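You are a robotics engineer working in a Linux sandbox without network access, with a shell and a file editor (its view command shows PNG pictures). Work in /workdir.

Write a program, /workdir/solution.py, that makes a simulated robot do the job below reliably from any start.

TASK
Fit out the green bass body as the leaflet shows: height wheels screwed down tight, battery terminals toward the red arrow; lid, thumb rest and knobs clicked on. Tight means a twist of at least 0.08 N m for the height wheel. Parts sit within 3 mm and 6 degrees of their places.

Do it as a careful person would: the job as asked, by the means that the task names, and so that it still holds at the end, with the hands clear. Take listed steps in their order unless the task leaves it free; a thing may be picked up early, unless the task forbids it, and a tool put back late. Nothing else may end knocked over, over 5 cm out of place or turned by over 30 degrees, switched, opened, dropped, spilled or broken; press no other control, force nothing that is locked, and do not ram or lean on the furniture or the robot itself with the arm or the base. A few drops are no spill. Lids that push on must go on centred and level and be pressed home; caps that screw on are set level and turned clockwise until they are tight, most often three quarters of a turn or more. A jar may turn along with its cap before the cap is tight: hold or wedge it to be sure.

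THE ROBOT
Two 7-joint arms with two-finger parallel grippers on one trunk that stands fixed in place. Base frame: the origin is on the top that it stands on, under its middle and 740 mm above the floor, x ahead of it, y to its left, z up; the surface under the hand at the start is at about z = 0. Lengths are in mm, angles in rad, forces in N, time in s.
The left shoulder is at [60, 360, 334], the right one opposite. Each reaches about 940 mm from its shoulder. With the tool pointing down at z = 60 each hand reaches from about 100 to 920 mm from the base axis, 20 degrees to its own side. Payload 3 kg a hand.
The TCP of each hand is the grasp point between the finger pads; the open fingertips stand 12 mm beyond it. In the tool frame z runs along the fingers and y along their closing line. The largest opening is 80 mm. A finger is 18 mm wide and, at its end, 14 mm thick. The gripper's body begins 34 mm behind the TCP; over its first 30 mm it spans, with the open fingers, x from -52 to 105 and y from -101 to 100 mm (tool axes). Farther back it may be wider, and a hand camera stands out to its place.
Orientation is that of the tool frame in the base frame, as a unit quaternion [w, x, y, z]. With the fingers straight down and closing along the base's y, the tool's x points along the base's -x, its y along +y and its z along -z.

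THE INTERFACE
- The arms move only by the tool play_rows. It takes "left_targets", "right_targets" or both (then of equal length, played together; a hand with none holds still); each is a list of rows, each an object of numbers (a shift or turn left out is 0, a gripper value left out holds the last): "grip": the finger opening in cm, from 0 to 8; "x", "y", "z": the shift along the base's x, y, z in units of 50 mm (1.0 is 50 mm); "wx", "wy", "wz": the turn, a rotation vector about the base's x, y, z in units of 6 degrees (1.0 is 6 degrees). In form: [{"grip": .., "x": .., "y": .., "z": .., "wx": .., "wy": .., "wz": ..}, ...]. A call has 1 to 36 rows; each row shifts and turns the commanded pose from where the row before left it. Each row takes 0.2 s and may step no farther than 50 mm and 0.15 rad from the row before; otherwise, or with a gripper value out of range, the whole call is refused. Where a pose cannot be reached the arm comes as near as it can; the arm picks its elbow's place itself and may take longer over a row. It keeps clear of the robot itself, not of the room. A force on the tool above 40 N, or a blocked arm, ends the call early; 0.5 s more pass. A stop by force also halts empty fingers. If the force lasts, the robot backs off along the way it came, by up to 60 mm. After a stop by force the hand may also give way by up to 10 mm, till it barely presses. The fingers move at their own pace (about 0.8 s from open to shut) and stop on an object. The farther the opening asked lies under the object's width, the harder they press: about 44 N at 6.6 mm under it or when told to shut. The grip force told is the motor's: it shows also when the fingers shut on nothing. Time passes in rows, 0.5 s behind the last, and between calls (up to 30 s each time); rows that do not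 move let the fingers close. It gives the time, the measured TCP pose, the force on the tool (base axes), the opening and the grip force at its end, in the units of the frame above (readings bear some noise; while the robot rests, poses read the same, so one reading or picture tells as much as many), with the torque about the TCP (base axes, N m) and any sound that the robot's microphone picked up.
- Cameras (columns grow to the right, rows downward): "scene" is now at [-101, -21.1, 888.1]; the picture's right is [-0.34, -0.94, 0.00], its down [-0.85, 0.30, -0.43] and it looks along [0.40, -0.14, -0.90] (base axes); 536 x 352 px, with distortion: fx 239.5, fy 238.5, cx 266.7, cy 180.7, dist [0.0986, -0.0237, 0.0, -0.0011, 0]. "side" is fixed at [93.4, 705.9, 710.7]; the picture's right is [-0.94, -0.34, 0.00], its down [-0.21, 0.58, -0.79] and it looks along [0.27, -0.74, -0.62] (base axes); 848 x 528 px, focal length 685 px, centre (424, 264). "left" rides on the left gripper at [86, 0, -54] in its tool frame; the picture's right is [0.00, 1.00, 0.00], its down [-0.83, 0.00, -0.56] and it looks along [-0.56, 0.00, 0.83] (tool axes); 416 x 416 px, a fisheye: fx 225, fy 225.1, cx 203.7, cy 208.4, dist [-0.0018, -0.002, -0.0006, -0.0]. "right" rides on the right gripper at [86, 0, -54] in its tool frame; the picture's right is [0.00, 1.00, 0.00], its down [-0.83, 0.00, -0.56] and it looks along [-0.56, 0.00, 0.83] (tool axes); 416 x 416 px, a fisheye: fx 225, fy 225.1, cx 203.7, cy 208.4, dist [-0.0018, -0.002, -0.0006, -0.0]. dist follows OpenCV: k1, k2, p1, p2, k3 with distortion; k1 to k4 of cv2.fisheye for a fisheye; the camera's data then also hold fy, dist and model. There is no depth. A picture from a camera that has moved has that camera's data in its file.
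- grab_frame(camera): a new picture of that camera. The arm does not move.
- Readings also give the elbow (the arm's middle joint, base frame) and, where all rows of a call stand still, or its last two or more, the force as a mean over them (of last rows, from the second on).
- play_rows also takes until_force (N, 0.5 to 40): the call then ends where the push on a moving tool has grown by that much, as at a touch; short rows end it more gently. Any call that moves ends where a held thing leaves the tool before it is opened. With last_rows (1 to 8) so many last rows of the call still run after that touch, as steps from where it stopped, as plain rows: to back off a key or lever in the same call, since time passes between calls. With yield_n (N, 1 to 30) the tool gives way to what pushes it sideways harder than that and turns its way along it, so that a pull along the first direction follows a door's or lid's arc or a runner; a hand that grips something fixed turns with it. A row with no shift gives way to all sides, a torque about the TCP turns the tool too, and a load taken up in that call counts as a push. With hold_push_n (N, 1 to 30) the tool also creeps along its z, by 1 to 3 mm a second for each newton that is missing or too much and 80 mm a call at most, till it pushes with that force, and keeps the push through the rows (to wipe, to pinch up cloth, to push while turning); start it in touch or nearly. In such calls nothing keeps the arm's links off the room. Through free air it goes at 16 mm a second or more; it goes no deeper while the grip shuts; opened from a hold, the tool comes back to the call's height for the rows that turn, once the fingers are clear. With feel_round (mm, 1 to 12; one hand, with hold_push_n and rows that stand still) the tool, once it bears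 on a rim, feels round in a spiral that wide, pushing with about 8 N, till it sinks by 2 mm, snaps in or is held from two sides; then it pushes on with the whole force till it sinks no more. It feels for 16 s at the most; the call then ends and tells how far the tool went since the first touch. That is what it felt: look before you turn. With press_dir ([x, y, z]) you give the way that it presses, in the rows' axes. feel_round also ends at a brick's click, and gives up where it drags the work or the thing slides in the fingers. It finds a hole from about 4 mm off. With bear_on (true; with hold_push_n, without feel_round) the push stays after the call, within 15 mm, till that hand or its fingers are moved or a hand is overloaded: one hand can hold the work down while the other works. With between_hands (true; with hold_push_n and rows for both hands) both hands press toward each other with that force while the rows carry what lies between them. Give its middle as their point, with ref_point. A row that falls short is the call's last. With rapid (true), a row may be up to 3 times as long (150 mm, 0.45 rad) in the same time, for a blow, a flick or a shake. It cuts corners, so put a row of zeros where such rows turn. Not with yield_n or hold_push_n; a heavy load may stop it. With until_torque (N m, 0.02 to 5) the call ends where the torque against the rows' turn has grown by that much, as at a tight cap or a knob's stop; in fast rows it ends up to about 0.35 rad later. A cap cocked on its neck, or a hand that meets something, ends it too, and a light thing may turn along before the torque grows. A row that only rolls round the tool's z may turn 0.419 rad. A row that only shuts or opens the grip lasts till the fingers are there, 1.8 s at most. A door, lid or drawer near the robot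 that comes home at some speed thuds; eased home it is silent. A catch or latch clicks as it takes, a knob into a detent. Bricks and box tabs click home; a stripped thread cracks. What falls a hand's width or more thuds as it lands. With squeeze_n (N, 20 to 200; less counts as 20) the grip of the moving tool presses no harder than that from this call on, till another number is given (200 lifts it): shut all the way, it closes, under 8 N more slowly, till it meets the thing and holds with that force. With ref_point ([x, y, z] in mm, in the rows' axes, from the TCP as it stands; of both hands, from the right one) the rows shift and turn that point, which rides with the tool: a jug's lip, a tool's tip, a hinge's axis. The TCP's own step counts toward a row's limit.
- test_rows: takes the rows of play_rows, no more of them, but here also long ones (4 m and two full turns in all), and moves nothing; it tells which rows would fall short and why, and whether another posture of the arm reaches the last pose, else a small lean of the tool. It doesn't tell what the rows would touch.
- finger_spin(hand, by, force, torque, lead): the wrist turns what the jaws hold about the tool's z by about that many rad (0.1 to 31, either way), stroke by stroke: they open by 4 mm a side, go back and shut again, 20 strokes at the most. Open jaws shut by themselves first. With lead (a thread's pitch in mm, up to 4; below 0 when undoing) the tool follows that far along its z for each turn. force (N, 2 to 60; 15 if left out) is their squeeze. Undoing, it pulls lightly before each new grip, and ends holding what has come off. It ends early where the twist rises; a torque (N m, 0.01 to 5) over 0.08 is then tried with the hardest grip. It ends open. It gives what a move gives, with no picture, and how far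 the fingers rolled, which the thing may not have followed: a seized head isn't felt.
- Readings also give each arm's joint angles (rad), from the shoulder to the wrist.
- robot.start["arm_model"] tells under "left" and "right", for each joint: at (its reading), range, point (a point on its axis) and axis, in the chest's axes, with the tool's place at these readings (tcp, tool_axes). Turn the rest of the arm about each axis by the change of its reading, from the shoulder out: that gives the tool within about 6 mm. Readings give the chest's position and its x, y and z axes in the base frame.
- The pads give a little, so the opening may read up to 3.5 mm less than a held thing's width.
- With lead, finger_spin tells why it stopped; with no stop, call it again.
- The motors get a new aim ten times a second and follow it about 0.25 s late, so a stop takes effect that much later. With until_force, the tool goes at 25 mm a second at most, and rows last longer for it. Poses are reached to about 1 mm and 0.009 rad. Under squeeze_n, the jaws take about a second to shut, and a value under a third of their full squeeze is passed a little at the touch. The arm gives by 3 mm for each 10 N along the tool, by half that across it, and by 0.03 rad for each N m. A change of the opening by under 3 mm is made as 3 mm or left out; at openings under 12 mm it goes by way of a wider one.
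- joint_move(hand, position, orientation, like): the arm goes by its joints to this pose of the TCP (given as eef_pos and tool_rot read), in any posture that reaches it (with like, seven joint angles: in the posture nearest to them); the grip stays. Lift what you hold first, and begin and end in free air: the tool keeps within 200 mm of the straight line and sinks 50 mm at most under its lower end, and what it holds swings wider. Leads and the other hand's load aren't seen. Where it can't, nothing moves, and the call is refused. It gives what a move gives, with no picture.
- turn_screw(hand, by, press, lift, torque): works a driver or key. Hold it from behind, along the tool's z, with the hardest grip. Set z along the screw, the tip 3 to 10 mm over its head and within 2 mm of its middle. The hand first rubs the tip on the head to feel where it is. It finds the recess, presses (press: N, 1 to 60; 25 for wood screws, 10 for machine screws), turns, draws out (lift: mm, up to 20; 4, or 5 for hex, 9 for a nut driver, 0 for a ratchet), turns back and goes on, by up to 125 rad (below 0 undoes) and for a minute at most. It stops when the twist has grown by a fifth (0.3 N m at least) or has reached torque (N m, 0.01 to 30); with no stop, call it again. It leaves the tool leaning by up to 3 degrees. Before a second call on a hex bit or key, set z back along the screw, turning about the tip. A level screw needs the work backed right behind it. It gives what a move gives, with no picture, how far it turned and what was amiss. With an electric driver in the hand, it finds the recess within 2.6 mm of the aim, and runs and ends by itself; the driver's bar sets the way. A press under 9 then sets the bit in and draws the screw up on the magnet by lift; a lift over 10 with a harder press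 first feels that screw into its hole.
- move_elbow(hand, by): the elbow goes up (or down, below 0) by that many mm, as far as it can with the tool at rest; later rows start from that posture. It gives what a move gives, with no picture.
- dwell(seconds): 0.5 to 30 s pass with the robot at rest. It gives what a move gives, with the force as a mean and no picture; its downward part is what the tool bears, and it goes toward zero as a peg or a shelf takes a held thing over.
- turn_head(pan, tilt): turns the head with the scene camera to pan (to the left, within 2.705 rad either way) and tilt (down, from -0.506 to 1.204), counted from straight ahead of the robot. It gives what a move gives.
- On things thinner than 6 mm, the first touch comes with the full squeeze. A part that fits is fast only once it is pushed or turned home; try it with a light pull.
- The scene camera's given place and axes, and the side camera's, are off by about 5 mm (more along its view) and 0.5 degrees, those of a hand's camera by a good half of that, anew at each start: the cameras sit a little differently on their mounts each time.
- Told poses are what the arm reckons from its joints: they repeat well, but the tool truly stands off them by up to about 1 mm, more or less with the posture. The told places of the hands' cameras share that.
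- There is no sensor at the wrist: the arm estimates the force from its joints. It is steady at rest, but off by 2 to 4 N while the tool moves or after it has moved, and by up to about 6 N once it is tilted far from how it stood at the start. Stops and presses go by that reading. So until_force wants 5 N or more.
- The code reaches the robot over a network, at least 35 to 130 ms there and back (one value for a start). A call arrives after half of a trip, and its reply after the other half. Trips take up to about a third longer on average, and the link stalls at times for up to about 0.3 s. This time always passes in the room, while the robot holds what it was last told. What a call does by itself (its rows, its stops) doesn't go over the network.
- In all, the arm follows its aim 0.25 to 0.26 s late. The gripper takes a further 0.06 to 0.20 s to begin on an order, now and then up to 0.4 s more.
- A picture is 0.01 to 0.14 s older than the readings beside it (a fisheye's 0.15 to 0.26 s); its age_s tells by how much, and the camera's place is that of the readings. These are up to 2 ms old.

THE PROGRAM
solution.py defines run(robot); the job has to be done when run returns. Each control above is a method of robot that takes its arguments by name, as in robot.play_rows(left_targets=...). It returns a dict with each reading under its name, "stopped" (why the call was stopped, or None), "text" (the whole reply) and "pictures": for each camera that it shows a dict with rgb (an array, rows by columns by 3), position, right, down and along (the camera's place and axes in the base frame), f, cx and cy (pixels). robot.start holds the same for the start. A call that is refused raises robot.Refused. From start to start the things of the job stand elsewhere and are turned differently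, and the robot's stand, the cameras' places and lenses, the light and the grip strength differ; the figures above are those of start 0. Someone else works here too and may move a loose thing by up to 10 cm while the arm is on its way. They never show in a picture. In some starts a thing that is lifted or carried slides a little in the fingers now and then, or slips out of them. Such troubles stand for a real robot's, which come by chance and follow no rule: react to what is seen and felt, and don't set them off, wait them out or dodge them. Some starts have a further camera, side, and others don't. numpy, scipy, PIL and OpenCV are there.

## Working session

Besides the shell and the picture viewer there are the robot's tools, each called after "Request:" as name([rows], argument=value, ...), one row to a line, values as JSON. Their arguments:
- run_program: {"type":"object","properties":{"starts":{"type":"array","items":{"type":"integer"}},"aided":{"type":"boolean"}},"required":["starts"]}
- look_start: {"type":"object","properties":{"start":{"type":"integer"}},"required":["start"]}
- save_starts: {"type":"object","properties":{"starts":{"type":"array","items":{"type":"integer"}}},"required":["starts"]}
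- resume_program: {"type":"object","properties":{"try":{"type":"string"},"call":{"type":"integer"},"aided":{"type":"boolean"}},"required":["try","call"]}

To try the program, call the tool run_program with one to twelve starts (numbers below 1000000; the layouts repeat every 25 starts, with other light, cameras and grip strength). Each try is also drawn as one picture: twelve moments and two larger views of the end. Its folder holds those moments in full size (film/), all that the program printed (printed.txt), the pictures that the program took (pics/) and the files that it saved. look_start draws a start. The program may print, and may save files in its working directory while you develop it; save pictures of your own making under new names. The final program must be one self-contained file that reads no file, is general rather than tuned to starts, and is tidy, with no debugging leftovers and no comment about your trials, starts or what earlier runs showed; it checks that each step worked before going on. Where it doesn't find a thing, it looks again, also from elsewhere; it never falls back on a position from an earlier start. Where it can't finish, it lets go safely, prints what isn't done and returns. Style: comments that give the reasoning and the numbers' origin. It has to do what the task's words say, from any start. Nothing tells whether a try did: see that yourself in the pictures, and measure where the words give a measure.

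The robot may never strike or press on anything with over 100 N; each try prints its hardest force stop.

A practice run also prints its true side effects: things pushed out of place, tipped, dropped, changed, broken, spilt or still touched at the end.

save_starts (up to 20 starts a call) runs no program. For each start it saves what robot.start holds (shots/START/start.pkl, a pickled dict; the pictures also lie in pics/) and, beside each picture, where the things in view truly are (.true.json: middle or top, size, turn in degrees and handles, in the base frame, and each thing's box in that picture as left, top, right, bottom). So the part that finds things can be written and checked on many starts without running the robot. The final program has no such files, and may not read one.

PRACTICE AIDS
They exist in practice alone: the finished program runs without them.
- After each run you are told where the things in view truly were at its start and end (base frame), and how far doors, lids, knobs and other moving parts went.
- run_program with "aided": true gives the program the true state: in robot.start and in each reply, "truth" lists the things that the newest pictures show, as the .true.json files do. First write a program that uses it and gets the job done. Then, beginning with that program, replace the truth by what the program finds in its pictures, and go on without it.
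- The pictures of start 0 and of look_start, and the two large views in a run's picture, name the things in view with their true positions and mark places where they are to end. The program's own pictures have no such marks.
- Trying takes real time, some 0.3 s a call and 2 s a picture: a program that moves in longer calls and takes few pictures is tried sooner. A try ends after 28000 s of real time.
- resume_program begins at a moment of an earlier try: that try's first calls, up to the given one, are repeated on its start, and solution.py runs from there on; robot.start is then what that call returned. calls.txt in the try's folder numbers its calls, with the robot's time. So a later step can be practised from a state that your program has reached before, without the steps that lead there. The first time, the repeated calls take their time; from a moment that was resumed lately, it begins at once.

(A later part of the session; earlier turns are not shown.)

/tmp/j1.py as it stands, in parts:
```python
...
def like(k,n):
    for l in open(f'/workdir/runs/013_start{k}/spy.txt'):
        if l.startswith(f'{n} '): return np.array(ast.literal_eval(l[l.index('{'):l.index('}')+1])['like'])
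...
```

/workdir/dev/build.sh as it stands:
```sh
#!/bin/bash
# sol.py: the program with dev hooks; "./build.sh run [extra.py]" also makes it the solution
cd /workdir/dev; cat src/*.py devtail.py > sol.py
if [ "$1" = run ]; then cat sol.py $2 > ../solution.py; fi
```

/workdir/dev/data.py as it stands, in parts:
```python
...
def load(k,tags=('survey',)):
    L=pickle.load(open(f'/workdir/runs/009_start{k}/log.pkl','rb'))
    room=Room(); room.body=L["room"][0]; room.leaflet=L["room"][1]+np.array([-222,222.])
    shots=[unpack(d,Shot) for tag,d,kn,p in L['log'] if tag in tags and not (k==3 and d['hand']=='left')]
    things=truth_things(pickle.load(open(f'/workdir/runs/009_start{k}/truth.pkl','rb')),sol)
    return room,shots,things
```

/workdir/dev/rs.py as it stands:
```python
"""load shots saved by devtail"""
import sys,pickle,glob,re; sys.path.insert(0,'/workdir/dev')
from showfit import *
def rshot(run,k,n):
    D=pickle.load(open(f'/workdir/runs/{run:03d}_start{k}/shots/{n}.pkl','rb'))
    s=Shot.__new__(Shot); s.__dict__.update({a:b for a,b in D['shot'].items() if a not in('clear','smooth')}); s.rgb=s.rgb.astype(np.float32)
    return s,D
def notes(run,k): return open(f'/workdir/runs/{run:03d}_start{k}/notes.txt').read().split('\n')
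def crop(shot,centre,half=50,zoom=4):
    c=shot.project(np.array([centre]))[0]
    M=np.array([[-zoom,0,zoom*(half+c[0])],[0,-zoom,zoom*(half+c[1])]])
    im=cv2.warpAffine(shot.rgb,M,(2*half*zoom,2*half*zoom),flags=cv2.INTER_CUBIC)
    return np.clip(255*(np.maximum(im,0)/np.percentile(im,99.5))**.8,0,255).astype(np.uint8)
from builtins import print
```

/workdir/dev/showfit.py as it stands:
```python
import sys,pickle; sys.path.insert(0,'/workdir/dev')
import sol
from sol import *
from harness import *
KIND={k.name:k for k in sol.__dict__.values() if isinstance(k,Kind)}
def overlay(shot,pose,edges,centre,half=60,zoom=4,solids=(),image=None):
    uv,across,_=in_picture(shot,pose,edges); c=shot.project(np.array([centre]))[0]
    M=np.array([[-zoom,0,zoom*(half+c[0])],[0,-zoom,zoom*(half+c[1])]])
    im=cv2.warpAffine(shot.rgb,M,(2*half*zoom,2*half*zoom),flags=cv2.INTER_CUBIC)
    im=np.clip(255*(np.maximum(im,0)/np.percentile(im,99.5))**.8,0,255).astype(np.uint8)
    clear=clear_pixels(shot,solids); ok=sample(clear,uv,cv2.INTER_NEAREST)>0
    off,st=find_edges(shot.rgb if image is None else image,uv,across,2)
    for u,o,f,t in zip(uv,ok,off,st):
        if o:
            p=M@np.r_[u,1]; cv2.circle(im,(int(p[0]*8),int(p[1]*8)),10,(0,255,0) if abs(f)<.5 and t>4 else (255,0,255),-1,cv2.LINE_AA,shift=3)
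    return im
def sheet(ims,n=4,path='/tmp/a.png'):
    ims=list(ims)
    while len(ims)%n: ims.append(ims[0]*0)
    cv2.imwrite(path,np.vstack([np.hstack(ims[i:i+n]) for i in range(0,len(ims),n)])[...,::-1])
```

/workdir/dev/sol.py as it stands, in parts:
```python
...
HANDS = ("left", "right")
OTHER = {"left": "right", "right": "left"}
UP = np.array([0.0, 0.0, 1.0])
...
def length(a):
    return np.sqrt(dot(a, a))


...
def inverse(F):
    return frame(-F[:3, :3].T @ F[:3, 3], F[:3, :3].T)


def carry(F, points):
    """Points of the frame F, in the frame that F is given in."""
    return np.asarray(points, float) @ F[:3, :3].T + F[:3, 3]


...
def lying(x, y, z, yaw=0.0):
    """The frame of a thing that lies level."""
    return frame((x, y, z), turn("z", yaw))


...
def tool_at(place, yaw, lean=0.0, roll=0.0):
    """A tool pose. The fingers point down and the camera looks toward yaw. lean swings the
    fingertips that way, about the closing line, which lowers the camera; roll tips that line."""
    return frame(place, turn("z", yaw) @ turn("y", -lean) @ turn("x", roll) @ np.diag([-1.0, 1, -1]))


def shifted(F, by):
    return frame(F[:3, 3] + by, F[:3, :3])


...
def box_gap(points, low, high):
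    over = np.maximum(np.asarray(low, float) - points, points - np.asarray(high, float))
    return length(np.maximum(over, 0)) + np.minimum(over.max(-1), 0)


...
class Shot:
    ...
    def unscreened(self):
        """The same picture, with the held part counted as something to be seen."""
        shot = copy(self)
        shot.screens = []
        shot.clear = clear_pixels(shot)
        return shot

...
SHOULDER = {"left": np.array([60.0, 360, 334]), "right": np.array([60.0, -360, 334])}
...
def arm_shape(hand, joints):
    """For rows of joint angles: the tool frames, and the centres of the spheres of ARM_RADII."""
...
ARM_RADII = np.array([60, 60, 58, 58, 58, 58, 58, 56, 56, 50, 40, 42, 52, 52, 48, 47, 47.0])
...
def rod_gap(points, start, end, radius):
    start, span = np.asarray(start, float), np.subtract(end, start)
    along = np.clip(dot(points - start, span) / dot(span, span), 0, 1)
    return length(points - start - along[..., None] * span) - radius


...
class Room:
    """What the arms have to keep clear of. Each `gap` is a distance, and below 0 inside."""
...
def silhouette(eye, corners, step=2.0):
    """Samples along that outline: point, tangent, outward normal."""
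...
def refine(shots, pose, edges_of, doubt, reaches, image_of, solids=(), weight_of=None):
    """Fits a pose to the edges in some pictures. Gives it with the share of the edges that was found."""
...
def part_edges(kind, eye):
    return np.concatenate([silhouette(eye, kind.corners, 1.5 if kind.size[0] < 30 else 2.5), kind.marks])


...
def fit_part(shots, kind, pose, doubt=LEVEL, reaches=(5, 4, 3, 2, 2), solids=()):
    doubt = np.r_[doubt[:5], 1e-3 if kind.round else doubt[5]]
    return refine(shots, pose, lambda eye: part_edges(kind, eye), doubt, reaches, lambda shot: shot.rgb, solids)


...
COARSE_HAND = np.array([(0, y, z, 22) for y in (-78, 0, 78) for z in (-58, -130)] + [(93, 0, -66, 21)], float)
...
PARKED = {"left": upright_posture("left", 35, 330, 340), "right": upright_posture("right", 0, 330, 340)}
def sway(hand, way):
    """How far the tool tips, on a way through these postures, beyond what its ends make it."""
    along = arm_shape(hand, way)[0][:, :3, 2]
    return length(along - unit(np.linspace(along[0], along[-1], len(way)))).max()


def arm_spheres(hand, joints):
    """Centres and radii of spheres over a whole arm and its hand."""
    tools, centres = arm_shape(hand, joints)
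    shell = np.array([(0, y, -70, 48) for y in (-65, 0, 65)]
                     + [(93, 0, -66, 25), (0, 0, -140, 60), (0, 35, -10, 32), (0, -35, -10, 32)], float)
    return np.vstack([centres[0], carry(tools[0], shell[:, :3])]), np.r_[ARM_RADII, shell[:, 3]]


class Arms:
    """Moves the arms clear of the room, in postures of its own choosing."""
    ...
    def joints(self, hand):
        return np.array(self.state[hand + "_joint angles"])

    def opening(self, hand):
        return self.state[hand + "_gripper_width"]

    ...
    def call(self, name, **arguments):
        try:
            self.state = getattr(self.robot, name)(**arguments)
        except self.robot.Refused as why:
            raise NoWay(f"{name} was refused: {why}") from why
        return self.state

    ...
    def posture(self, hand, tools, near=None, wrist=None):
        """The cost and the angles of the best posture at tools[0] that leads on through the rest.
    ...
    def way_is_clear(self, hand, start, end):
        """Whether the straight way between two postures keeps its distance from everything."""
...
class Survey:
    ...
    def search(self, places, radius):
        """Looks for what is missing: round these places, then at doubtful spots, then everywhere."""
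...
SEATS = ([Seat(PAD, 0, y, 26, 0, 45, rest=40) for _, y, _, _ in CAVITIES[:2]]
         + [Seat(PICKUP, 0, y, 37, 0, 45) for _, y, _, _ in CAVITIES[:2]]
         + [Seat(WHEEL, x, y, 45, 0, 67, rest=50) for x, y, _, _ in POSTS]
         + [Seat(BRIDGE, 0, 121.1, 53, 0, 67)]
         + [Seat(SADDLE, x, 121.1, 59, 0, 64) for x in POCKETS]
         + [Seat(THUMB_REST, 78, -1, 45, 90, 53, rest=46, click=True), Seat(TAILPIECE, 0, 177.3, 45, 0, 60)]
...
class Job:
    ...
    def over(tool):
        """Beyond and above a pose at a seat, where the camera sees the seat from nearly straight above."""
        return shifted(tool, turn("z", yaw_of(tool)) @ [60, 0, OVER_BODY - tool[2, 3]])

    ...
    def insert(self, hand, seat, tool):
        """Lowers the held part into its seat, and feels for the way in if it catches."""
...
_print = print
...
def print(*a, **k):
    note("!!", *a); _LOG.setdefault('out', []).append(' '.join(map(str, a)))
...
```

```bash
cd /workdir/dev; sed -n 1,12p ../runs/013_start25/notes.txt | cut -c1-150; sed -n '78,92p' ../runs/013_start25/spy.txt | cut -c1-230; cat > /tmp/s1.py <<'E'
import sys; sys.path.insert(0,'/workdir/dev')
from rs import *
class R: start={h+k:v for h in HANDS for k,v in (('_tool_rot',[0,0,1,0]),('_eef_pos',np.zeros(3)),('_joint angles',PARKED[h]),('_gripper_width',80))}
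for bx,by in ((275,-175),(275,-125),(325,-175),(375,-125),(275,75),(375,75),(325,175)):
    room=Room(); room.body=lying(bx,by,0); room.leaflet=np.array([-209,209]); arms=Arms(R,room)
    print((bx,by))
    for hand in HANDS:
      for wrist in (0,'flip'):
        row=[]
        for seat in SEATS:
            best=np.inf
            for swing in (0,) if 0 else range(0,360,30 if seat.kind.round else 180):
                tool=room.body@seat.pose@lying(0,0,0,swing)@tool_at((0,0,seat.kind.grip),0)
                for w in ((0,) if wrist==0 else (2.3,-2.3)):
                    best=min(best,arms.posture(hand,[Job.over(tool),shifted(tool,seat.rest*UP)],None,w)[0])
            row.append(best)
        if np.isfinite(row).any(): print(f'  {hand:5s} {str(wrist):4s}',' '.join(f'{c:4.1f}' for c in row))
E
python /tmp/s1.py
```

```text
[68 t=101 s22] == 0 pad things 19
[68 t=101 s22] plan pad [ 394. -482.] right plain cost 2.0 yaw 20 lean -0 open 46
[71 t=137 s23] find_again pad 1.69 [-0.56  0.65] -0.11
[75 t=141 s24] find_again pad 1.53 [ 0.07 -0.08] -0.02
[77 t=144 s24] grip pad 26.90 16.50
[79 t=145 s25] held pad [0.96 0.06] 0.18 free [-0.56 -0.1   1.87] 1.19 0.28
[84 t=152 s26] held pad [0.85 0.16] 0.42 free [ 1.45  0.28 -0.21] -0.75 0.43
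[84 t=152 s26] body [-0.05  0.26  0.26] 0.85
[87 t=156 s27] held pad [ 0.96 -0.11] 0.56 free [ 4.29  1.01 -2.96] -3.07 0.71
[88 t=158 s27] down 0.43 [-0.17  0.5 ] [-1.1 -0.4 -0.8] False
[88 t=158 s27] in at [-0.17  0.5 ] yaw 0.00
[93 t=164 s28] SEATED pad [ 0.31  0.24 -0.72] -0.11 0.87
78 t=145.4 dwell {'seconds': 0.6} -> pos [393.0, -482.5, 18.5] F [-0.4, 1.4, -0.5] w 26.9 g 16.0 
79 t=145.4 grab_frame {'camera': 'right'} ->  
80 t=147.0 play_rows {'right_targets': '4 rows {"z": 0.224}'} -> pos [393.2, -482.5, 63.4] F [-0.7, 1.2, -3.3] w 26.9 g 16.5 right joints allow a turn about the tool's z of: [3.665, -3.84]
81 t=148.9 joint_move {'hand': 'right', 'position': [435.46, -345.31, 130.57], 'orientation': [0.0, -0.1, 0.99, 0.0], 'like': [0.44, -0.08, -0.42, 2.8, -0.08, 0.42, -0.1]} -> pos [435.6, -345.0, 131.2] F [-1.9, -0.2, -1.9] w 26.9 
82 t=150.8 joint_move {'hand': 'right', 'position': [384.24, -123.36, 122.57], 'orientation': [0.0, 0.0, 1.0, -0.0], 'like': [1.07, 0.01, -0.43, 2.72, 0.01, 0.41, 0.63]} -> pos [383.7, -123.1, 122.3] F [-1.4, 1.7, -1.8] w 26.9 g 1
83 t=152.0 dwell {'seconds': 0.6} -> pos [383.8, -123.2, 122.2] F [0.2, 0.8, -2.5] w 26.9 g 16.7 
84 t=152.0 grab_frame {'camera': 'right'} ->  
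85 t=154.4 play_rows {'right_targets': '8 rows {"x": -0.298, "y": 0.002, "z": -0.002, "wx": 0.0, "wz": -0.0}'} -> pos [324.3, -122.6, 67.5] F [-0.6, 0.9, 0.5] w 26.9 g 16.3 right joints allow a turn about the tool's z of: [2.094, 
86 t=155.6 dwell {'seconds': 0.6} -> pos [324.3, -122.6, 67.7] F [-0.7, 0.9, 0.5] w 26.9 g 16.5 
87 t=155.6 grab_frame {'camera': 'right'} ->  
88 t=158.1 play_rows {'right_targets': '8 rows {"z": -0.022}', 'until_force': 7} -> pos [324.6, -122.4, 59.2] F [-1.1, -0.4, -0.8] w 26.9 g 16.1 right joints allow a turn about the tool's z of: [2.269, -5.236]
89 t=159.1 play_rows {'right_targets': '1 rows {"grip": 4.4}'} -> pos [324.6, -122.4, 59.2] F [-1.0, -0.3, -0.8] w 43.9 g 0.0 right joints allow a turn about the tool's z of: [2.269, -5.236]
90 t=160.9 play_rows {'right_targets': '6 rows {"z": 0.212}'} -> pos [324.4, -122.9, 122.6] F [-1.5, 0.9, -0.3] w 43.9 g 0.0 right joints allow a turn about the tool's z of: [1.396, -4.538]
91 t=162.5 play_rows {'right_targets': '2 rows {"x": 0.598, "y": -0.002, "grip": 8.0}'} -> pos [384.8, -123.5, 122.1] F [0.4, 0.8, -2.8] w 80.0 g 0.1 right joints allow a turn about the tool's z of: [1.396, -4.189]
92 t=163.7 dwell {'seconds': 0.6} -> pos [384.7, -123.5, 122.1] F [0.4, 0.8, -2.7] w 80.0 g 0.0 
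(275, -175)
  left  0     0.0  0.0  0.0  0.0  0.0  0.0  0.0  0.0  0.0  0.0  0.0  0.2  0.1  0.1  0.0  0.0  0.1  0.0  0.0
  left  flip  1.6  1.6  1.6  1.6  1.6  1.8  1.7  1.8  1.9  1.8  1.7  1.6  1.8  1.6  1.6  1.9  1.9  1.6  1.6
  right 0     0.2  inf  0.2  inf  0.0  0.1  0.0  0.1  0.1  0.1  0.0  0.1  0.1  0.1  0.0  0.1  0.4  3.8  inf
  right flip  1.8  1.8  1.8  1.8  1.8  1.9  2.0  2.2  2.1  2.1  2.0  1.9  1.8  1.7  1.7  1.9  1.9  1.8  1.8
(275, -125)
  left  0     0.0  0.0  0.0  0.0  0.0  0.0  0.0  0.0  0.0  0.0  0.0  0.2  0.1  0.1  0.0  0.1  0.1  0.1  0.0
  left  flip  1.6  1.5  1.6  1.6  1.6  1.8  1.8  1.9  1.9  1.9  1.8  1.7  2.0  1.7  1.7  1.9  2.0  1.9  1.6
  right 0     0.3  2.6  0.3  2.6  0.0  0.0  0.0  0.0  0.0  0.0  0.0  0.1  0.0  0.1  0.0  0.1  0.4  0.3  3.3
  right flip  2.0  2.5  2.0  2.5  1.7  1.8  1.8  1.9  2.0  1.9  1.9  1.9  1.7  1.6  1.6  1.9  2.0  1.8  1.8
(325, -175)
  left  0     0.0  0.0  0.0  0.0  0.0  0.0  0.0  0.0  0.0  0.0  0.0  0.3  0.0  0.1  0.0  0.0  0.0  0.0  0.0
  left  flip  1.6  1.6  1.6  1.6  1.6  1.7  1.6  1.7  1.8  1.7  1.7  1.5  1.7  1.5  1.5  1.7  1.8  1.6  1.5
  right 0     0.1  0.8  0.1  0.8  0.0  0.1  0.0  0.0  0.0  0.0  0.0  0.1  0.0  0.1  0.0  0.1  0.1  1.5  inf
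  right flip  1.9  2.3  1.9  2.3  1.7  1.9  1.9  2.0  2.0  1.9  1.8  1.9  1.6  1.8  1.7  1.9  1.8  1.8  1.8
(375, -125)
  left  0     0.0  0.0  0.0  0.0  0.0  0.0  0.0  0.0  0.0  0.0  0.0  0.0  0.0  0.1  0.0  0.0  0.0  0.0  0.0
  left  flip  1.6  1.5  1.6  1.5  1.6  1.7  1.7  1.8  1.7  1.7  1.7  1.4  1.8  1.6  1.6  1.8  1.7  1.6  1.6
  right 0     0.1  0.1  0.1  0.1  0.0  0.0  0.0  0.0  0.0  0.0  0.0  0.0  0.0  0.0  0.0  0.0  0.0  0.0  0.1
  right flip  1.7  1.9  1.7  1.9  1.6  1.7  1.8  1.9  1.7  1.6  1.8  1.8  1.7  1.6  1.6  1.6  1.8  1.9  1.8
(275, 75)
  left  0     0.3  0.1  0.3  0.1  0.4  inf  3.1  inf  inf  2.6  2.2  0.1  inf  0.2  0.3  inf  inf  inf  2.6
  left  flip  1.8  1.9  1.8  1.9  1.8  1.8  1.8  1.9  1.9  2.8  2.4  1.8  1.8  2.0  2.0  3.6  2.4  1.8  1.8
  right 0     0.0  0.0  0.0  0.0  0.0  0.0  0.0  0.0  0.0  0.0  0.0  0.0  0.0  0.1  0.0  inf  0.5  0.0  0.0
  right flip  1.6  1.8  1.6  1.8  1.5  1.5  1.6  1.7  1.5  1.6  1.6  1.6  1.4  1.6  1.6  inf  2.1  1.6  1.6
(375, 75)
  left  0     0.1  0.0  0.1  0.0  0.0  0.3  0.1  0.3  0.1  0.1  0.0  0.0  0.3  0.0  0.0  inf  inf  1.4  0.1
  left  flip  1.8  1.6  1.8  1.6  1.8  1.8  1.9  2.0  2.0  2.1  2.0  1.7  1.9  1.7  1.7  1.8  1.8  1.8  1.8
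  right 0     0.0  0.0  0.0  0.0  0.0  0.0  0.0  0.0  0.0  0.0  0.0  0.0  0.0  0.1  0.1  0.0  0.0  0.0  0.0
  right flip  1.5  1.6  1.5  1.6  1.4  1.5  1.5  1.5  1.6  1.6  1.5  1.5  1.5  1.5  1.5  1.6  1.5  1.5  1.6
(325, 175)
  left  0     0.8  0.1  0.8  0.1  0.3  inf  3.0  inf  inf  2.5  2.1  0.1  inf  0.1  0.1  inf  inf  inf  inf
  left  flip  2.3  1.9  2.3  1.9  1.8  1.8  2.8  1.9  1.9  2.7  2.5  1.9  1.9  2.0  2.0  4.2  6.4  2.6  1.8
  right 0     0.0  0.0  0.0  0.0  0.0  0.2  0.0  0.2  0.1  0.0  0.0  0.0  0.1  0.2  0.2  2.4  inf  0.6  0.0
  right flip  1.6  1.9  1.6  1.9  1.4  1.6  1.6  1.7  1.5  1.8  1.6  1.6  3.5  1.7  1.7  2.7  inf  2.2  1.5
```

```bash
cd /workdir/dev; cat > /tmp/e1.py <<'E'
def _experiment(robot):
    st=pickle.load(open('/workdir/runs/013_start25/state0.pkl','rb'))
    room=Room(); room.body=st['room']; room.leaflet=st['leaflet']; arms=Arms(robot,room); h='right'
    def go(like):
        goal=arm_shape(h,like)[0][0]; x,y,z,w=Rotation.from_matrix(goal[:3,:3]).as_quat().tolist()
        try:
            r=arms.call("joint_move",hand=h,position=goal[:3,3].tolist(),orientation=[w,x,y,z],like=like.tolist())
            _print('ok tilt',round(float(np.arccos(-goal[2,2])),2),'dq',np.abs(arms.joints(h)-like).max().round(2),'z',goal[2,3].round(),r['stopped'],arms.opening(h),r['time_s'])
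        except NoWay as e: _print('REFUSED tilt',round(float(np.arccos(-goal[2,2])),2))
    T=tool_at((420,-300,230),20); c,q0=arms.posture(h,[T],arms.joints(h),0); go(q0)
    for lean in (15,35,70,0):
        c,q=arms.posture(h,[tool_at((420,-300,230),20,lean)],arms.joints(h),0); go(q)
    for w in (2.5,-2.5):
        c,q1=arms.posture(h,[tool_at((330,-300,200),20)],None,w); _print(c,q1)
        if q1 is None: continue
        way=np.linspace(q0,q1,40); _print('sway',sway(h,way),arms.way_is_clear(h,q0,q1),[round(sway(h,np.linspace(a,b,9)),2) for a,b in zip(np.linspace(q0,q1,6),np.linspace(q0,q1,6)[1:])])
        if not arms.way_is_clear(h,q0,q1): continue
        for q in np.linspace(q0,q1,6)[1:]: go(q)
        go(q0)
        for q in np.linspace(arms.joints(h),q0,4)[1:]: go(q)
E
./build.sh run /tmp/e1.py
```

```text
(no output)
```

Request:
resume_program(try="013_start25", call=80, aided=true)

```text
start 25: the program ran to its end; ended at 150 s after 2 calls; force stops 0; side effects: bd pad1 is still touched; picture: runs/018_start25/film.png
truly, at the start (base frame, mm): pickup pad middle [111.0, -560.0, 6.0], turned -48.0 degrees; soapbar pickup middle [494.0, -656.0, 10.0], turned 120.0 degrees; pickup pad middle [393.0, -483.0, 6.0], turned -70.0 degrees; soapbar pickup middle [548.0, -553.0, 10.0], turned -176.0 degrees; bridge bar middle [311.0, 108.0, 6.0], turned -90.0 degrees; saddle middle [404.0, 283.0, 8.0], turned 54.0 degrees; saddle middle [178.0, 139.0, 8.0], turned -108.0 degrees; saddle middle [222.0, 207.0, 8.0], turned 177.0 degrees; saddle middle [440.0, 300.0, 8.0], turned -49.0 degrees; tailpiece middle [322.0, 199.0, 7.0], turned 58.0 degrees; nine-volt battery middle [395.0, -660.0, 9.0], turned -96.0 degrees; height wheel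 middle [134.0, 272.0, 4.0], turned 54.0 degrees; height wheel middle [628.0, 190.0, 4.0], turned -132.0 degrees; battery lid middle [221.0, -481.0, 7.0], turned -97.0 degrees; wooden thumb rest middle [418.0, 116.0, 8.0], turned 130.0 degrees; black knurled knob middle [584.0, 97.0, 9.0], turned -138.0 degrees
truly, at the end (base frame, mm): pickup pad middle [111.0, -560.0, 6.0], turned -48.0 degrees; soapbar pickup middle [494.0, -656.0, 10.0], turned 120.0 degrees; pickup pad middle [423.0, -299.0, 218.0], turned -70.0 degrees; soapbar pickup middle [548.0, -553.0, 10.0], turned -176.0 degrees; bridge bar middle [311.0, 108.0, 6.0], turned -90.0 degrees; saddle middle [404.0, 283.0, 8.0], turned 54.0 degrees; saddle middle [178.0, 139.0, 8.0], turned -108.0 degrees; saddle middle [222.0, 207.0, 8.0], turned 177.0 degrees; saddle middle [440.0, 300.0, 8.0], turned -49.0 degrees; tailpiece middle [322.0, 199.0, 7.0], turned 58.0 degrees; nine-volt battery middle [395.0, -660.0, 9.0], turned -96.0 degrees; height wheel middle [134.0, 272.0, 4.0], turned 54.0 degrees; height wheel middle [628.0, 190.0, 4.0], turned -132.0 degrees; battery lid middle [221.0, -481.0, 7.0], turned -97.0 degrees; wooden thumb rest middle [418.0, 116.0, 8.0], turned 130.0 degrees; black knurled knob middle [584.0, 97.0, 9.0], turned -138.0 degrees
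ok tilt 0.0 dq 0.01 z 230.0 None 26.9 148.9
ok tilt 0.26 dq 0.01 z 230.0 None 26.9 150.1
~~~~^^^^^^^^^^^^^
  File "solution.py", line 2028, in _experiment
    c,q=arms.posture(h,[tool_at((420,-300,230),20,lean)],arms.joints(h),0); go(q)
                                                                            ~~^^^
  File "solution.py", line 2021, in go
    goal=arm_shape(h,like)[0][0]; x,y,z,w=Rotation.from_matrix(goal[:3,:3]).as_quat().tolist()
         ~~~~~~~~~^^^^^^^^
  File "solution.py", line 218, in arm_shape
    q = (np.atleast_2d(joints) * MIRROR[hand]).T
         ~~~~~~~~~~~~~~~~~~~~~~^~~~~~~~~~~~~~
TypeError: unsupported operand type(s) for *: 'NoneType' and 'float'

done None troubles 0 sim 150.1 real 4 []
```

```bash
cd /workdir/dev; sed -i 's/for lean in (15,35,70,0):/for lean in (-20,-45,-75,0):/; s/arms.joints(h),0); go(q)$/arms.joints(h),0); q is None or go(q)/' /tmp/e1.py; ./build.sh run /tmp/e1.py
```

```text
(no output)
```

Request:
resume_program(try="013_start25", call=80, aided=true)

```text
start 25: the program ran to its end; ended at 162 s after 5 calls; force stops 0; side effects: bd pad1 is still touched; picture: runs/019_start25/film.png
truly, at the start (base frame, mm): pickup pad middle [111.0, -560.0, 6.0], turned -48.0 degrees; soapbar pickup middle [494.0, -656.0, 10.0], turned 120.0 degrees; pickup pad middle [393.0, -483.0, 6.0], turned -70.0 degrees; soapbar pickup middle [548.0, -553.0, 10.0], turned -176.0 degrees; bridge bar middle [311.0, 108.0, 6.0], turned -90.0 degrees; saddle middle [404.0, 283.0, 8.0], turned 54.0 degrees; saddle middle [178.0, 139.0, 8.0], turned -108.0 degrees; saddle middle [222.0, 207.0, 8.0], turned 177.0 degrees; saddle middle [440.0, 300.0, 8.0], turned -49.0 degrees; tailpiece middle [322.0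, 199.0, 7.0], turned 58.0 degrees; nine-volt battery middle [395.0, -660.0, 9.0], turned -96.0 degrees; height wheel middle [134.0, 272.0, 4.0], turned 54.0 degrees; height wheel middle [628.0, 190.0, 4.0], turned -132.0 degrees; battery lid middle [221.0, -481.0, 7.0], turned -97.0 degrees; wooden thumb rest middle [418.0, 116.0, 8.0], turned 130.0 degrees; black knurled knob middle [584.0, 97.0, 9.0], turned -138.0 degrees
truly, at the end (base frame, mm): pickup pad middle [111.0, -560.0, 6.0], turned -48.0 degrees; soapbar pickup middle [494.0, -656.0, 10.0], turned 120.0 degrees; pickup pad middle [420.0, -301.0, 218.0], turned -70.0 degrees; soapbar pickup middle [548.0, -553.0, 10.0], turned -176.0 degrees; bridge bar middle [311.0, 108.0, 6.0], turned -90.0 degrees; saddle middle [404.0, 283.0, 8.0], turned 54.0 degrees; saddle middle [178.0, 139.0, 8.0], turned -108.0 degrees; saddle middle [222.0, 207.0, 8.0], turned 177.0 degrees; saddle middle [440.0, 300.0, 8.0], turned -49.0 degrees; tailpiece middle [322.0, 199.0, 7.0], turned 58.0 degrees; nine-volt battery middle [395.0, -660.0, 9.0], turned -96.0 degrees; height wheel middle [134.0, 272.0, 4.0], turned 54.0 degrees; height wheel middle [628.0, 190.0, 4.0], turned -132.0 degrees; battery lid middle [221.0, -481.0, 7.0], turned -97.0 degrees; wooden thumb rest middle [418.0, 116.0, 8.0], turned 130.0 degrees; black knurled knob middle [584.0, 97.0, 9.0], turned -138.0 degrees
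ok tilt 0.0 dq 0.01 z 230.0 None 26.9 148.9
ok tilt 0.35 dq 0.0 z 230.0 None 26.9 150.2
ok tilt 0.79 dq 0.04 z 230.0 None 26.9 151.7
ok tilt 1.31 dq 0.11 z 230.0 None 26.9 155.7
ok tilt 0.0 dq 0.0 z 230.0 None 26.9 161.8
inf [ 2.25  1.68 -1.86  2.94  1.31  1.74 -1.05]
sway 1.0476116433788802 False [np.float64(0.03), np.float64(0.05), np.float64(0.06), np.float64(0.04), np.float64(0.05)]
inf [-1.81  1.68  1.86  2.94 -1.31  1.73  0.79]
sway 1.0304186237678719 False [np.float64(0.03), np.float64(0.05), np.float64(0.06), np.float64(0.04), np.float64(0.04)]
done None troubles 0 sim 161.8 real 20 []
```

```bash
cd /workdir/dev; cat > /tmp/j4.py <<'E'
import sys; sys.path.insert(0,'/workdir/dev')
from rs import *
import ast
rows={}
for k in range(25,37):
    for l in open(f'/workdir/runs/013_start{k}/spy.txt'):
        if 'joint_move' not in l: continue
        d=ast.literal_eval(l[l.index('{'):l.index('}')+1]); ref='REFUSED' in l
        key=(d['hand'],tuple(np.round(d['like'],1)))
        rows[key]=rows.get(key,True) and ref
R=[]
for (h,q),ref in rows.items():
    tools,links=arm_shape(h,np.array(q)); P=np.vstack([links[0,5:],carry(tools[0],COARSE_HAND[:,:3])]); r=np.r_[ARM_RADII[5:],COARSE_HAND[:,3]]
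    o=SHOULDER[OTHER[h]]; m=SHOULDER[h]
    base=lambda s:(np.minimum(rod_gap(P,s*[1,1,0],s*[1,1,0]+90*UP,82),rod_gap(P,s*[1,1,0],s,60))-r).min()
    post=(np.minimum(rod_gap(P,(-8,0,110),(-100,0,888),28),box_gap(P,(-130,-25,82),(73,25,113)))-r).min()
    c,s=arm_spheres(OTHER[h],PARKED[OTHER[h]]); oth=(cdist(np.vstack([links[0,2:5],P]),c)-s-np.r_[ARM_RADII[2:5],r][:,None]).min()
    R.append((ref,h=='left',base(o),post,base(m),oth,*q))
R=np.array(R)
for name,i in (('other base',2),('post',3),('own base',4),('other arm',5)):
    bins=[-99,10,20,30,40,50,60,70,80,100,130,999]
    print(name,' '.join(f'{a}:{int(((R[:,i]>=a)&(R[:,i]<b)&(R[:,0]>0)).sum())}/{int(((R[:,i]>=a)&(R[:,i]<b)).sum())}' for a,b in zip(bins,bins[1:])))
X=R[(R[:,0]>0)&(R[:,2]>70)&(R[:,3]>45)&(R[:,5]>60)]; print(len(X),'of',R[:,0].sum()); print(X[:25,1:].round(1))
E
python /tmp/j4.py
```

```text
other base -99:5/6 10:4/7 20:5/16 30:8/17 40:4/13 50:4/22 60:4/26 70:6/21 80:9/43 100:16/53 130:9/945
post -99:6/10 10:1/8 20:5/13 30:6/29 40:15/34 50:9/26 60:4/29 70:5/23 80:12/64 100:3/69 130:8/864
own base -99:0/0 10:0/1 20:0/2 30:0/6 40:0/1 50:0/8 60:1/15 70:0/7 80:3/26 100:1/68 130:69/1035
other arm -99:4/16 10:7/15 20:13/26 30:4/25 40:8/31 50:13/42 60:11/33 70:4/31 80:3/29 100:2/38 130:5/883
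8 of 74.0
[[  1.  132.7  50.1 208.4  65.9   1.4  -0.1   0.1   2.6   0.    0.6  -2.2]
 [  1.   80.1 136.8 213.2  98.3   1.    0.7   0.2   1.9   0.5   1.    0.7]
 [  1.   85.6  85.1 213.2  70.    1.4   0.5  -0.1   2.    0.1   0.7  -0.5]
 [  1.   95.7  96.5 213.2  60.6   1.3   0.5  -0.    1.9   0.    0.7  -0.9]
 [  1.  741.9 380.6  94.6 553.5   0.5  -0.3  -1.5   3.   -1.1   0.3   0.8]
 [  1.  738.7 382.2  95.2 555.9   0.6  -0.3  -1.5   3.   -1.1   0.3   0.6]
 [  1.  729.4 382.2 101.  555.9   0.6  -0.3  -1.5   3.   -1.1   0.3   0.4]
 [  1.  733.7 387.7  84.8 553.5   0.5  -0.3  -1.6   3.   -1.1   0.4   1.1]]
```

```bash
cd /workdir/dev; cat >> /tmp/j4.py <<'E'
import collections
C=collections.defaultdict(list)
for (h,q),ref in rows.items():
    tools,links=arm_shape(h,np.array(q)); P=np.vstack([links[0,2:],carry(tools[0],COARSE_HAND[:,:3])]); r=np.r_[ARM_RADII[2:],COARSE_HAND[:,3]]
    c,s=arm_spheres(OTHER[h],PARKED[OTHER[h]]); G=cdist(P,c)-s-r[:,None]
    if G.min()<80:
        i,j=np.unravel_index(G.argmin(),G.shape); C[h,int(j),ref].append(round(G.min()))
for k in sorted(C): print(k,len(C[k]),np.percentile(C[k],[0,25,50,75,100]))
E
python /tmp/j4.py | tail -n +14
```

```text
('left', 0, False) 72 [-28.   32.5  50.   69.   79. ]
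('left', 0, True) 49 [11. 27. 52. 60. 76.]
('left', 12, False) 5 [29. 34. 49. 52. 53.]
('left', 19, False) 19 [-4.  40.  54.  58.5 77. ]
('left', 20, False) 13 [-8. 12. 38. 46. 72.]
('left', 20, True) 15 [-39.    6.   19.   41.5  66. ]
('left', 22, False) 3 [36.  47.5 59.  66.5 74. ]
('right', 1, False) 43 [-7.  37.5 57.  65.  79. ]
```

```bash
cd /workdir/dev; cat > /tmp/h1.py <<'E'
import sys; sys.path.insert(0,'/workdir/dev')
from rs import *
import collections,os
def carries():
    out=[]
    for k in range(25,37):
        L=notes(13,k); cur=None
        for l in L:
            if ' grip ' in l: cur=[]; out.append((k,cur))
            if ' held ' in l and cur is not None: cur.append(int(re.search(r's(\d+)\]',l).group(1)))
    return [(k,c) for k,c in out if len(c)==3]
def tz(s,D):
    name,ih=D['load']; T=s.tool@ih; c=carry(T,(0,0,KIND[name].height/2))
    t=min(D['truth'],key=lambda t:length(np.array(t['centre'])-c)); d=(t['centre']-c)@s.tool[:3,:3]
    return d if length(d)<25 else np.full(3,np.nan)
if __name__=='__main__':
  S=collections.defaultdict(list)
  for k,c in carries():
    P=[rshot(13,k,n) for n in c]; name,ih=P[0][1]['load']; kind=KIND[name]
    s=P[0][0].unscreened()
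    pose,sh0=fit_part([s],kind,s.tool@ih,(1.5,0.5,0.1,1e-3,1e-3,0.01),(3,2,2)); ref=inverse(s.tool)@pose
    row=[sh0,(inverse(ih)@ref)[0,3]]
    for s,D in P[1:]:
        s=s.unscreened()
        for base in (ref,ih):
            pose,sh=max((fit_part([s],kind,s.tool@base@lying(0,0,-z),(0.1,0.3,3,1e-3,1e-3,0.005),(3,2,2)) for z in (0,2.5,5,7.5)),key=lambda f:f[1])
            row+=[-(inverse(s.tool@base)@pose)[2,3]]
        row+=[sh]
    t=tz(*P[2])[2]
    if abs(t)>2: print(k,c,name,np.round(row,2),'true',round(t,1))
    else: S[name].append(row)
  print('share0 dx0 | over: dz(ref) dz(ih) share | entry: ...')
  for n,r in S.items(): r=np.array(r); print(f'{n:13s}',len(r),'mean',r.mean(0),'sd',r.std(0)[[1,2,3,5,6]],'max',np.abs(r).max(0)[[2,3,5,6]])
E
python /tmp/h1.py
```

```text
35 [63, 64, 65] pad [ 0.08 -0.18  8.23  8.48  0.25  2.85  2.4   0.24] true -7.3
share0 dx0 | over: dz(ref) dz(ih) share | entry: ...
pad           22 mean [ 0.28  0.28  0.31  1.24  0.37 -0.05 -0.    0.47] sd [0.64 1.7  3.68 0.15 1.92] max [8.06 9.33 0.39 8.66]
pickup        20 mean [ 0.78  0.18 -0.14 -0.5   0.81 -0.18 -0.53  0.78] sd [0.26 0.11 0.26 0.1  0.26] max [0.43 1.03 0.47 1.03]
height wheel  17 mean [ 0.58  0.12  0.01 -0.21  0.64 -0.03 -0.26  0.66] sd [0.39 0.11 0.26 0.1  0.27] max [0.21 0.72 0.22 0.76]
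bridge        8 mean [ 0.8   0.16 -0.04 -0.39  0.77 -0.07 -0.41  0.8 ] sd [0.37 0.05 0.18 0.07 0.19] max [0.12 0.65 0.16 0.7 ]
saddle        33 mean [0.48 0.14 0.13 0.23 0.54 1.97 1.82 0.62] sd [0.6  0.8  1.58 2.31 2.38] max [4.65 5.15 5.38 5.02]
thumb rest    2 mean [ 0.47 -0.    0.1   0.78  0.62  0.17  0.56  0.5 ] sd [0.78 0.17 0.22 0.08 0.  ] max [0.27 1.   0.25 0.56]
tailpiece     9 mean [ 0.68 -0.16 -0.2  -0.39  0.75 -0.22 -0.4   0.75] sd [0.19 0.1  0.21 0.1  0.21] max [0.4  0.67 0.34 0.72]
battery       7 mean [ 0.48 -0.17 -0.11 -0.21  0.62 -0.04 -0.14  0.51] sd [0.42 0.12 0.34 0.21 0.37] max [0.26 0.82 0.41 0.79]
lid           7 mean [ 0.69  0.13 -0.18 -0.41  0.54 -0.05 -0.27  0.43] sd [0.84 0.21 0.51 0.19 0.5 ] max [0.64 0.8  0.35 0.82]
chrome knob   7 mean [ 0.35 -0.1   1.96  1.88  0.38 -0.04 -0.05  0.35] sd [0.14 2.75 2.77 0.86 0.86] max [8.26 8.17 1.95 1.94]
black knob    2 mean [ 0.45 -0.69 -0.49 -1.15  0.62 -0.44 -1.09  0.58] sd [0.34 0.03 0.3  0.02 0.3 ] max [0.53 1.46 0.46 1.39]
```

```bash
cd /workdir/dev; grep -n "held\| grip \|down\|TRUE" ../runs/013_start31/notes.txt | sed -n '/s4[3-9]\]/p' | cut -c1-140 | head -12; cat > /tmp/h2.py <<'E'
import sys; sys.path.insert(0,'/tmp')
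from h1 import *
def slid(s,kind,base,margin):
    fits=[fit_part([s],kind,s.tool@base@lying(0,0,-z),(0.1,0.3,1.5,1e-3,1e-3,0.005),(2,2,2)) for z in (0,1.5,3,4.5,6,7.5)]
    pose,sh=max(fits,key=lambda f:f[1])
    if sh<fits[0][1]+margin: pose,sh=fits[0]
    return -(inverse(s.tool@base)@pose)[2,3],sh
S=collections.defaultdict(list)
for k,c in carries():
    P=[rshot(13,k,n) for n in c]; name,ih=P[0][1]['load']; kind=KIND[name]
    if name=='pad' or abs(tz(*P[2])[2])>2: continue
    s=P[0][0].unscreened()
    pose,sh0=fit_part([s],kind,s.tool@ih,(1.5,0.5,0.1,1e-3,1e-3,0.01),(3,2,2)); ref=inverse(s.tool)@pose
    row=[]
    for s,D in P[1:]:
        s=s.unscreened()
        for fake in (0,2,3.7):
            row.append(slid(s,kind,ref@lying(0,0,fake),0.1)[0]-fake)
    S[name].append(row)
for n,r in S.items(): r=np.array(r); print(f'{n:13s}',len(r),'wrong',(np.abs(r)>1).sum(0),'sd',np.median(np.abs(r),0))
E
python /tmp/h2.py
```

```text
117:[259 t=300 s43] grip pickup 37.60 33.00
118:[261 t=302 s44] held pickup [ 0.01 -0.26] 0.79 free [ 0.09 -0.27  0.31] -0.20 0.80
119:[266 t=308 s45] TRUE-IN-HAND soapbar pickup [2.13 0.44 0.33] tilt 0
120:[266 t=308 s45] held pickup [ 0.12 -0.31] 0.82 free [ 0.1  -0.31  0.31] -0.09 0.83
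122:[269 t=312 s46] TRUE-IN-HAND soapbar pickup [1.33 0.29 4.02] tilt 0
123:[269 t=312 s46] held pickup [-0.38  0.17] 0.14 free [-0.77  0.03  0.94] -0.52 0.13
124:[270 t=315 s46] down 3.94 [-0.55  0.07] [-0.9  0.3  0.8] True
125:[271 t=321 s46] STOP play_rows right joints allow a turn about the tool's z of: [1.745, -5.236] | the right tool went since the first to
127:[272 t=322 s46] down 3.84 [-0.16 -0.83] [-0.5  0.8  1.6] True
128:[274 t=326 s46] down 3.84 [ 0.04 -0.23] [-0.6  0.2  0.2] True
129:[276 t=330 s46] down 3.74 [ 0.64 -0.24] [-1.   0.1  1.7] True
130:[278 t=333 s46] down 3.94 [-0.26 -0.23] [-0.2 -0.4  0.7] True
pickup        20 wrong [0 0 0 0 0 0] sd [0.14 0.14 0.14 0.19 0.19 0.18]
height wheel  17 wrong [0 0 0 0 0 0] sd [0.09 0.13 0.13 0.09 0.11 0.13]
bridge        8 wrong [0 0 0 0 0 0] sd [0.03 0.06 0.06 0.06 0.09 0.11]
saddle        33 wrong [ 1  7  4  4 19  7] sd [0.04 0.13 0.06 0.08 1.16 0.14]
thumb rest    2 wrong [0 0 0 0 0 0] sd [0.17 0.17 0.18 0.17 0.17 0.17]
tailpiece     9 wrong [0 0 0 0 0 0] sd [0.2  0.21 0.19 0.22 0.23 0.2 ]
battery       7 wrong [0 0 0 0 0 0] sd [0.17 0.17 0.17 0.12 0.16 0.22]
lid           7 wrong [0 0 0 0 0 0] sd [0.11 0.12 0.12 0.17 0.11 0.14]
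chrome knob   7 wrong [2 6 5 1 5 4] sd [0.21 1.48 1.25 0.19 1.22 1.08]
black knob    2 wrong [0 0 0 0 0 0] sd [0.49 0.5  0.5  0.43 0.46 0.46]
```

```bash
cd /workdir/dev; cat > /tmp/h3.py <<'E'
import sys; sys.path.insert(0,'/tmp')
from h1 import *
ims=[]; seen=collections.Counter()
for k,c in carries():
    P=[rshot(13,k,n) for n in c[:1]]; name,ih=P[0][1]['load']; kind=KIND[name]
    if name not in('saddle','chrome knob') or seen[name]>=2 or seen[name,k]: continue
    seen[name]+=1; seen[name,k]+=1
    for n in c:
        s=rshot(13,k,n)[0].unscreened(); T=s.tool@ih
        ims.append(overlay(s,T,part_edges(kind,carry(inverse(T),s.eye)),carry(T,(0,0,7)),34,3))
sheet(ims,6)
E
python /tmp/h3.py
```

```text
(no output)
```

View /tmp/a.png

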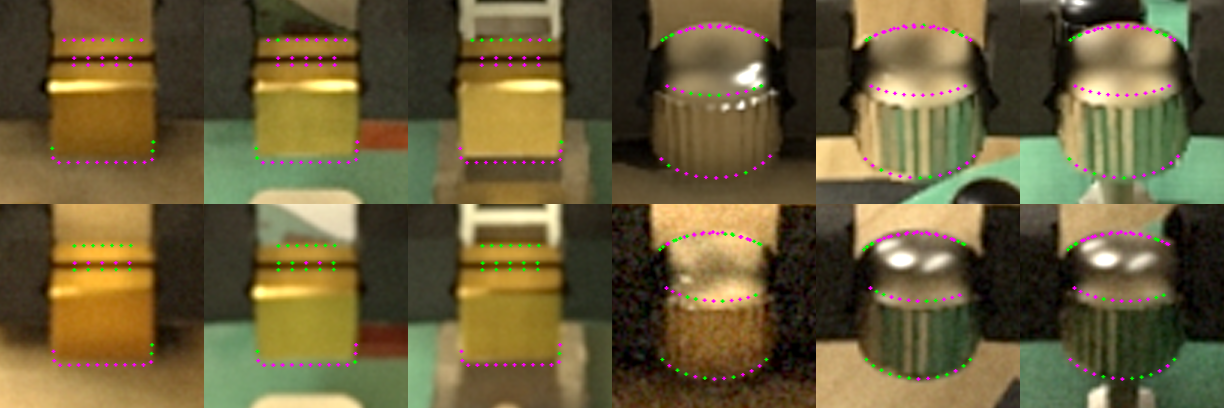

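```bash
cd /workdir/dev; cat > /tmp/h2.py <<'E'
import sys; sys.path.insert(0,'/tmp')
from h1 import *
def E(kind): 
    def f(eye):
        e=np.concatenate([silhouette(eye,kind.corners,1.5 if kind.size[0]<30 else 2.5),kind.top]); return e
    return f
def fit(s,kind,pose,doubt,reaches): return refine([s],pose,E(kind),doubt,reaches,lambda s:s.rgb)
def slid(s,kind,base,margin):
    fits=[fit(s,kind,s.tool@base@lying(0,0,-z),(0.05,0.3,0.5,1e-3,1e-3,0.005),(2,2)) for z in np.arange(0,8,0.75)]
    pose,sh=max(fits,key=lambda f:f[1])
    if sh<fits[0][1]+margin: pose,sh=fits[0]
    return -(inverse(s.tool@base)@pose)[2,3],sh
S=collections.defaultdict(list)
for k,c in carries():
    P=[rshot(13,k,n) for n in c]; name,ih=P[0][1]['load']; kind=KIND[name]
    if name=='pad' or abs(tz(*P[2])[2])>2: continue
    s=P[0][0].unscreened()
    pose,sh0=fit(s,kind,s.tool@ih,(1.5,0.5,0.1,1e-3,1e-3,1e-3 if kind.round else 0.01),(3,2,2)); ref=inverse(s.tool)@pose
    row=[]
    for s,D in P[1:]:
        s=s.unscreened()
        for fake in (0,2,3.7):
            row.append(slid(s,kind,ref@lying(0,0,fake),0.08)[0]-fake)
    S[name].append(row)
    if name in('saddle','chrome knob') and np.abs(row).max()>1: print(k,c,name,round(sh0,2),(inverse(ih)@ref)[0,3].round(1),np.round(row,1))
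for n,r in S.items(): r=np.array(r); print(f'{n:13s}',len(r),'wrong',(np.abs(r)>1).sum(0),'sd',np.median(np.abs(r),0))
E
python /tmp/h2.py
```

```text
25 [73, 74, 75] saddle 0.57 0.6 [-0.   0.  -0.  -0.   4.9 -0. ]
25 [85, 86, 87] saddle 0.62 0.2 [-0.1 -0.3 -0.1 -0.1  3.3  3.2]
25 [172, 173, 174] chrome knob 0.49 -0.3 [ 2.2  2.3  2.2 -0.5 -0.5 -0.5]
26 [100, 101, 102] saddle 0.54 -0.2 [ 0.1  0.2  0.1  0.1 -1.1 -1.1]
26 [144, 145, 146] chrome knob 0.34 -0.0 [-0.2 -0.5 -0.6  1.4  1.2  1.4]
27 [164, 165, 166] chrome knob 0.37 0.3 [1.8 1.9 1.8 1.8 1.9 1.8]
28 [139, 140, 141] chrome knob 0.4 0.1 [ 0.  -1.  -1.1  0.9 -1.2 -1.3]
31 [84, 85, 86] saddle 0.55 -0.4 [-0.   0.  -0.   0.   4.9  0. ]
32 [142, 143, 144] chrome knob 0.25 -0.4 [ 0.1 -1.8 -1.6 -0.1 -2.2 -2.2]
33 [73, 74, 75] saddle 0.46 -0.7 [-0.1 -0.  -0.1 -0.   4.7 -0. ]
34 [72, 73, 74] saddle 0.48 0.0 [ 0.1  0.2 -0.9  0.1  0.2 -3.8]
34 [78, 79, 80] saddle 0.41 0.6 [0.  0.1 0.1 0.  4.5 0. ]
34 [93, 94, 95] saddle 0.49 0.6 [ 0.   0.1  0.  -0.1  4.5 -0.1]
35 [102, 103, 104] saddle 0.43 -0.5 [ 0.  -1.2 -1.2  0.1  5.   0.1]
35 [110, 111, 112] saddle 0.36 0.0 [-0.2 -0.2 -0.2  4.7 -1.1 -1.1]
35 [118, 119, 120] saddle 0.38 0.0 [-0.1 -1.5 -0.1 -0.1 -1.2 -1.2]
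35 [125, 126, 127] saddle 0.52 -0.6 [-0.  -0.  -0.  -0.1  4.9 -0.1]
35 [180, 181, 182] chrome knob 0.4 -0.3 [ 1.2 -1.5 -1.5  0.7 -1.8 -1.7]
35 [191, 192, 193] chrome knob 0.3 -0.1 [ 1.4  1.5 -1.3  2.2 -1.1 -1.1]
pickup        20 wrong [0 0 0 0 0 0] sd [0.14 0.11 0.13 0.15 0.14 0.15]
height wheel  17 wrong [0 0 0 0 0 0] sd [0.1  0.1  0.11 0.1  0.11 0.08]
bridge        8 wrong [0 0 0 0 0 0] sd [0.05 0.03 0.04 0.06 0.06 0.06]
saddle        33 wrong [ 0  2  1  1 11  5] sd [0.05 0.06 0.04 0.07 0.19 0.1 ]
thumb rest    2 wrong [0 0 0 0 0 0] sd [0.07 0.1  0.07 0.05 0.08 0.05]
tailpiece     9 wrong [0 0 0 0 0 0] sd [0.15 0.28 0.15 0.15 0.1  0.14]
battery       7 wrong [0 0 0 0 0 0] sd [0.07 0.09 0.07 0.07 0.1  0.09]
lid           7 wrong [0 0 0 0 1 0] sd [0.07 0.05 0.07 0.16 0.25 0.18]
chrome knob   7 wrong [4 6 6 3 6 6] sd [1.18 1.47 1.53 0.9  1.21 1.41]
black knob    2 wrong [0 0 0 0 0 0] sd [0.4  0.46 0.43 0.34 0.43 0.33]
```

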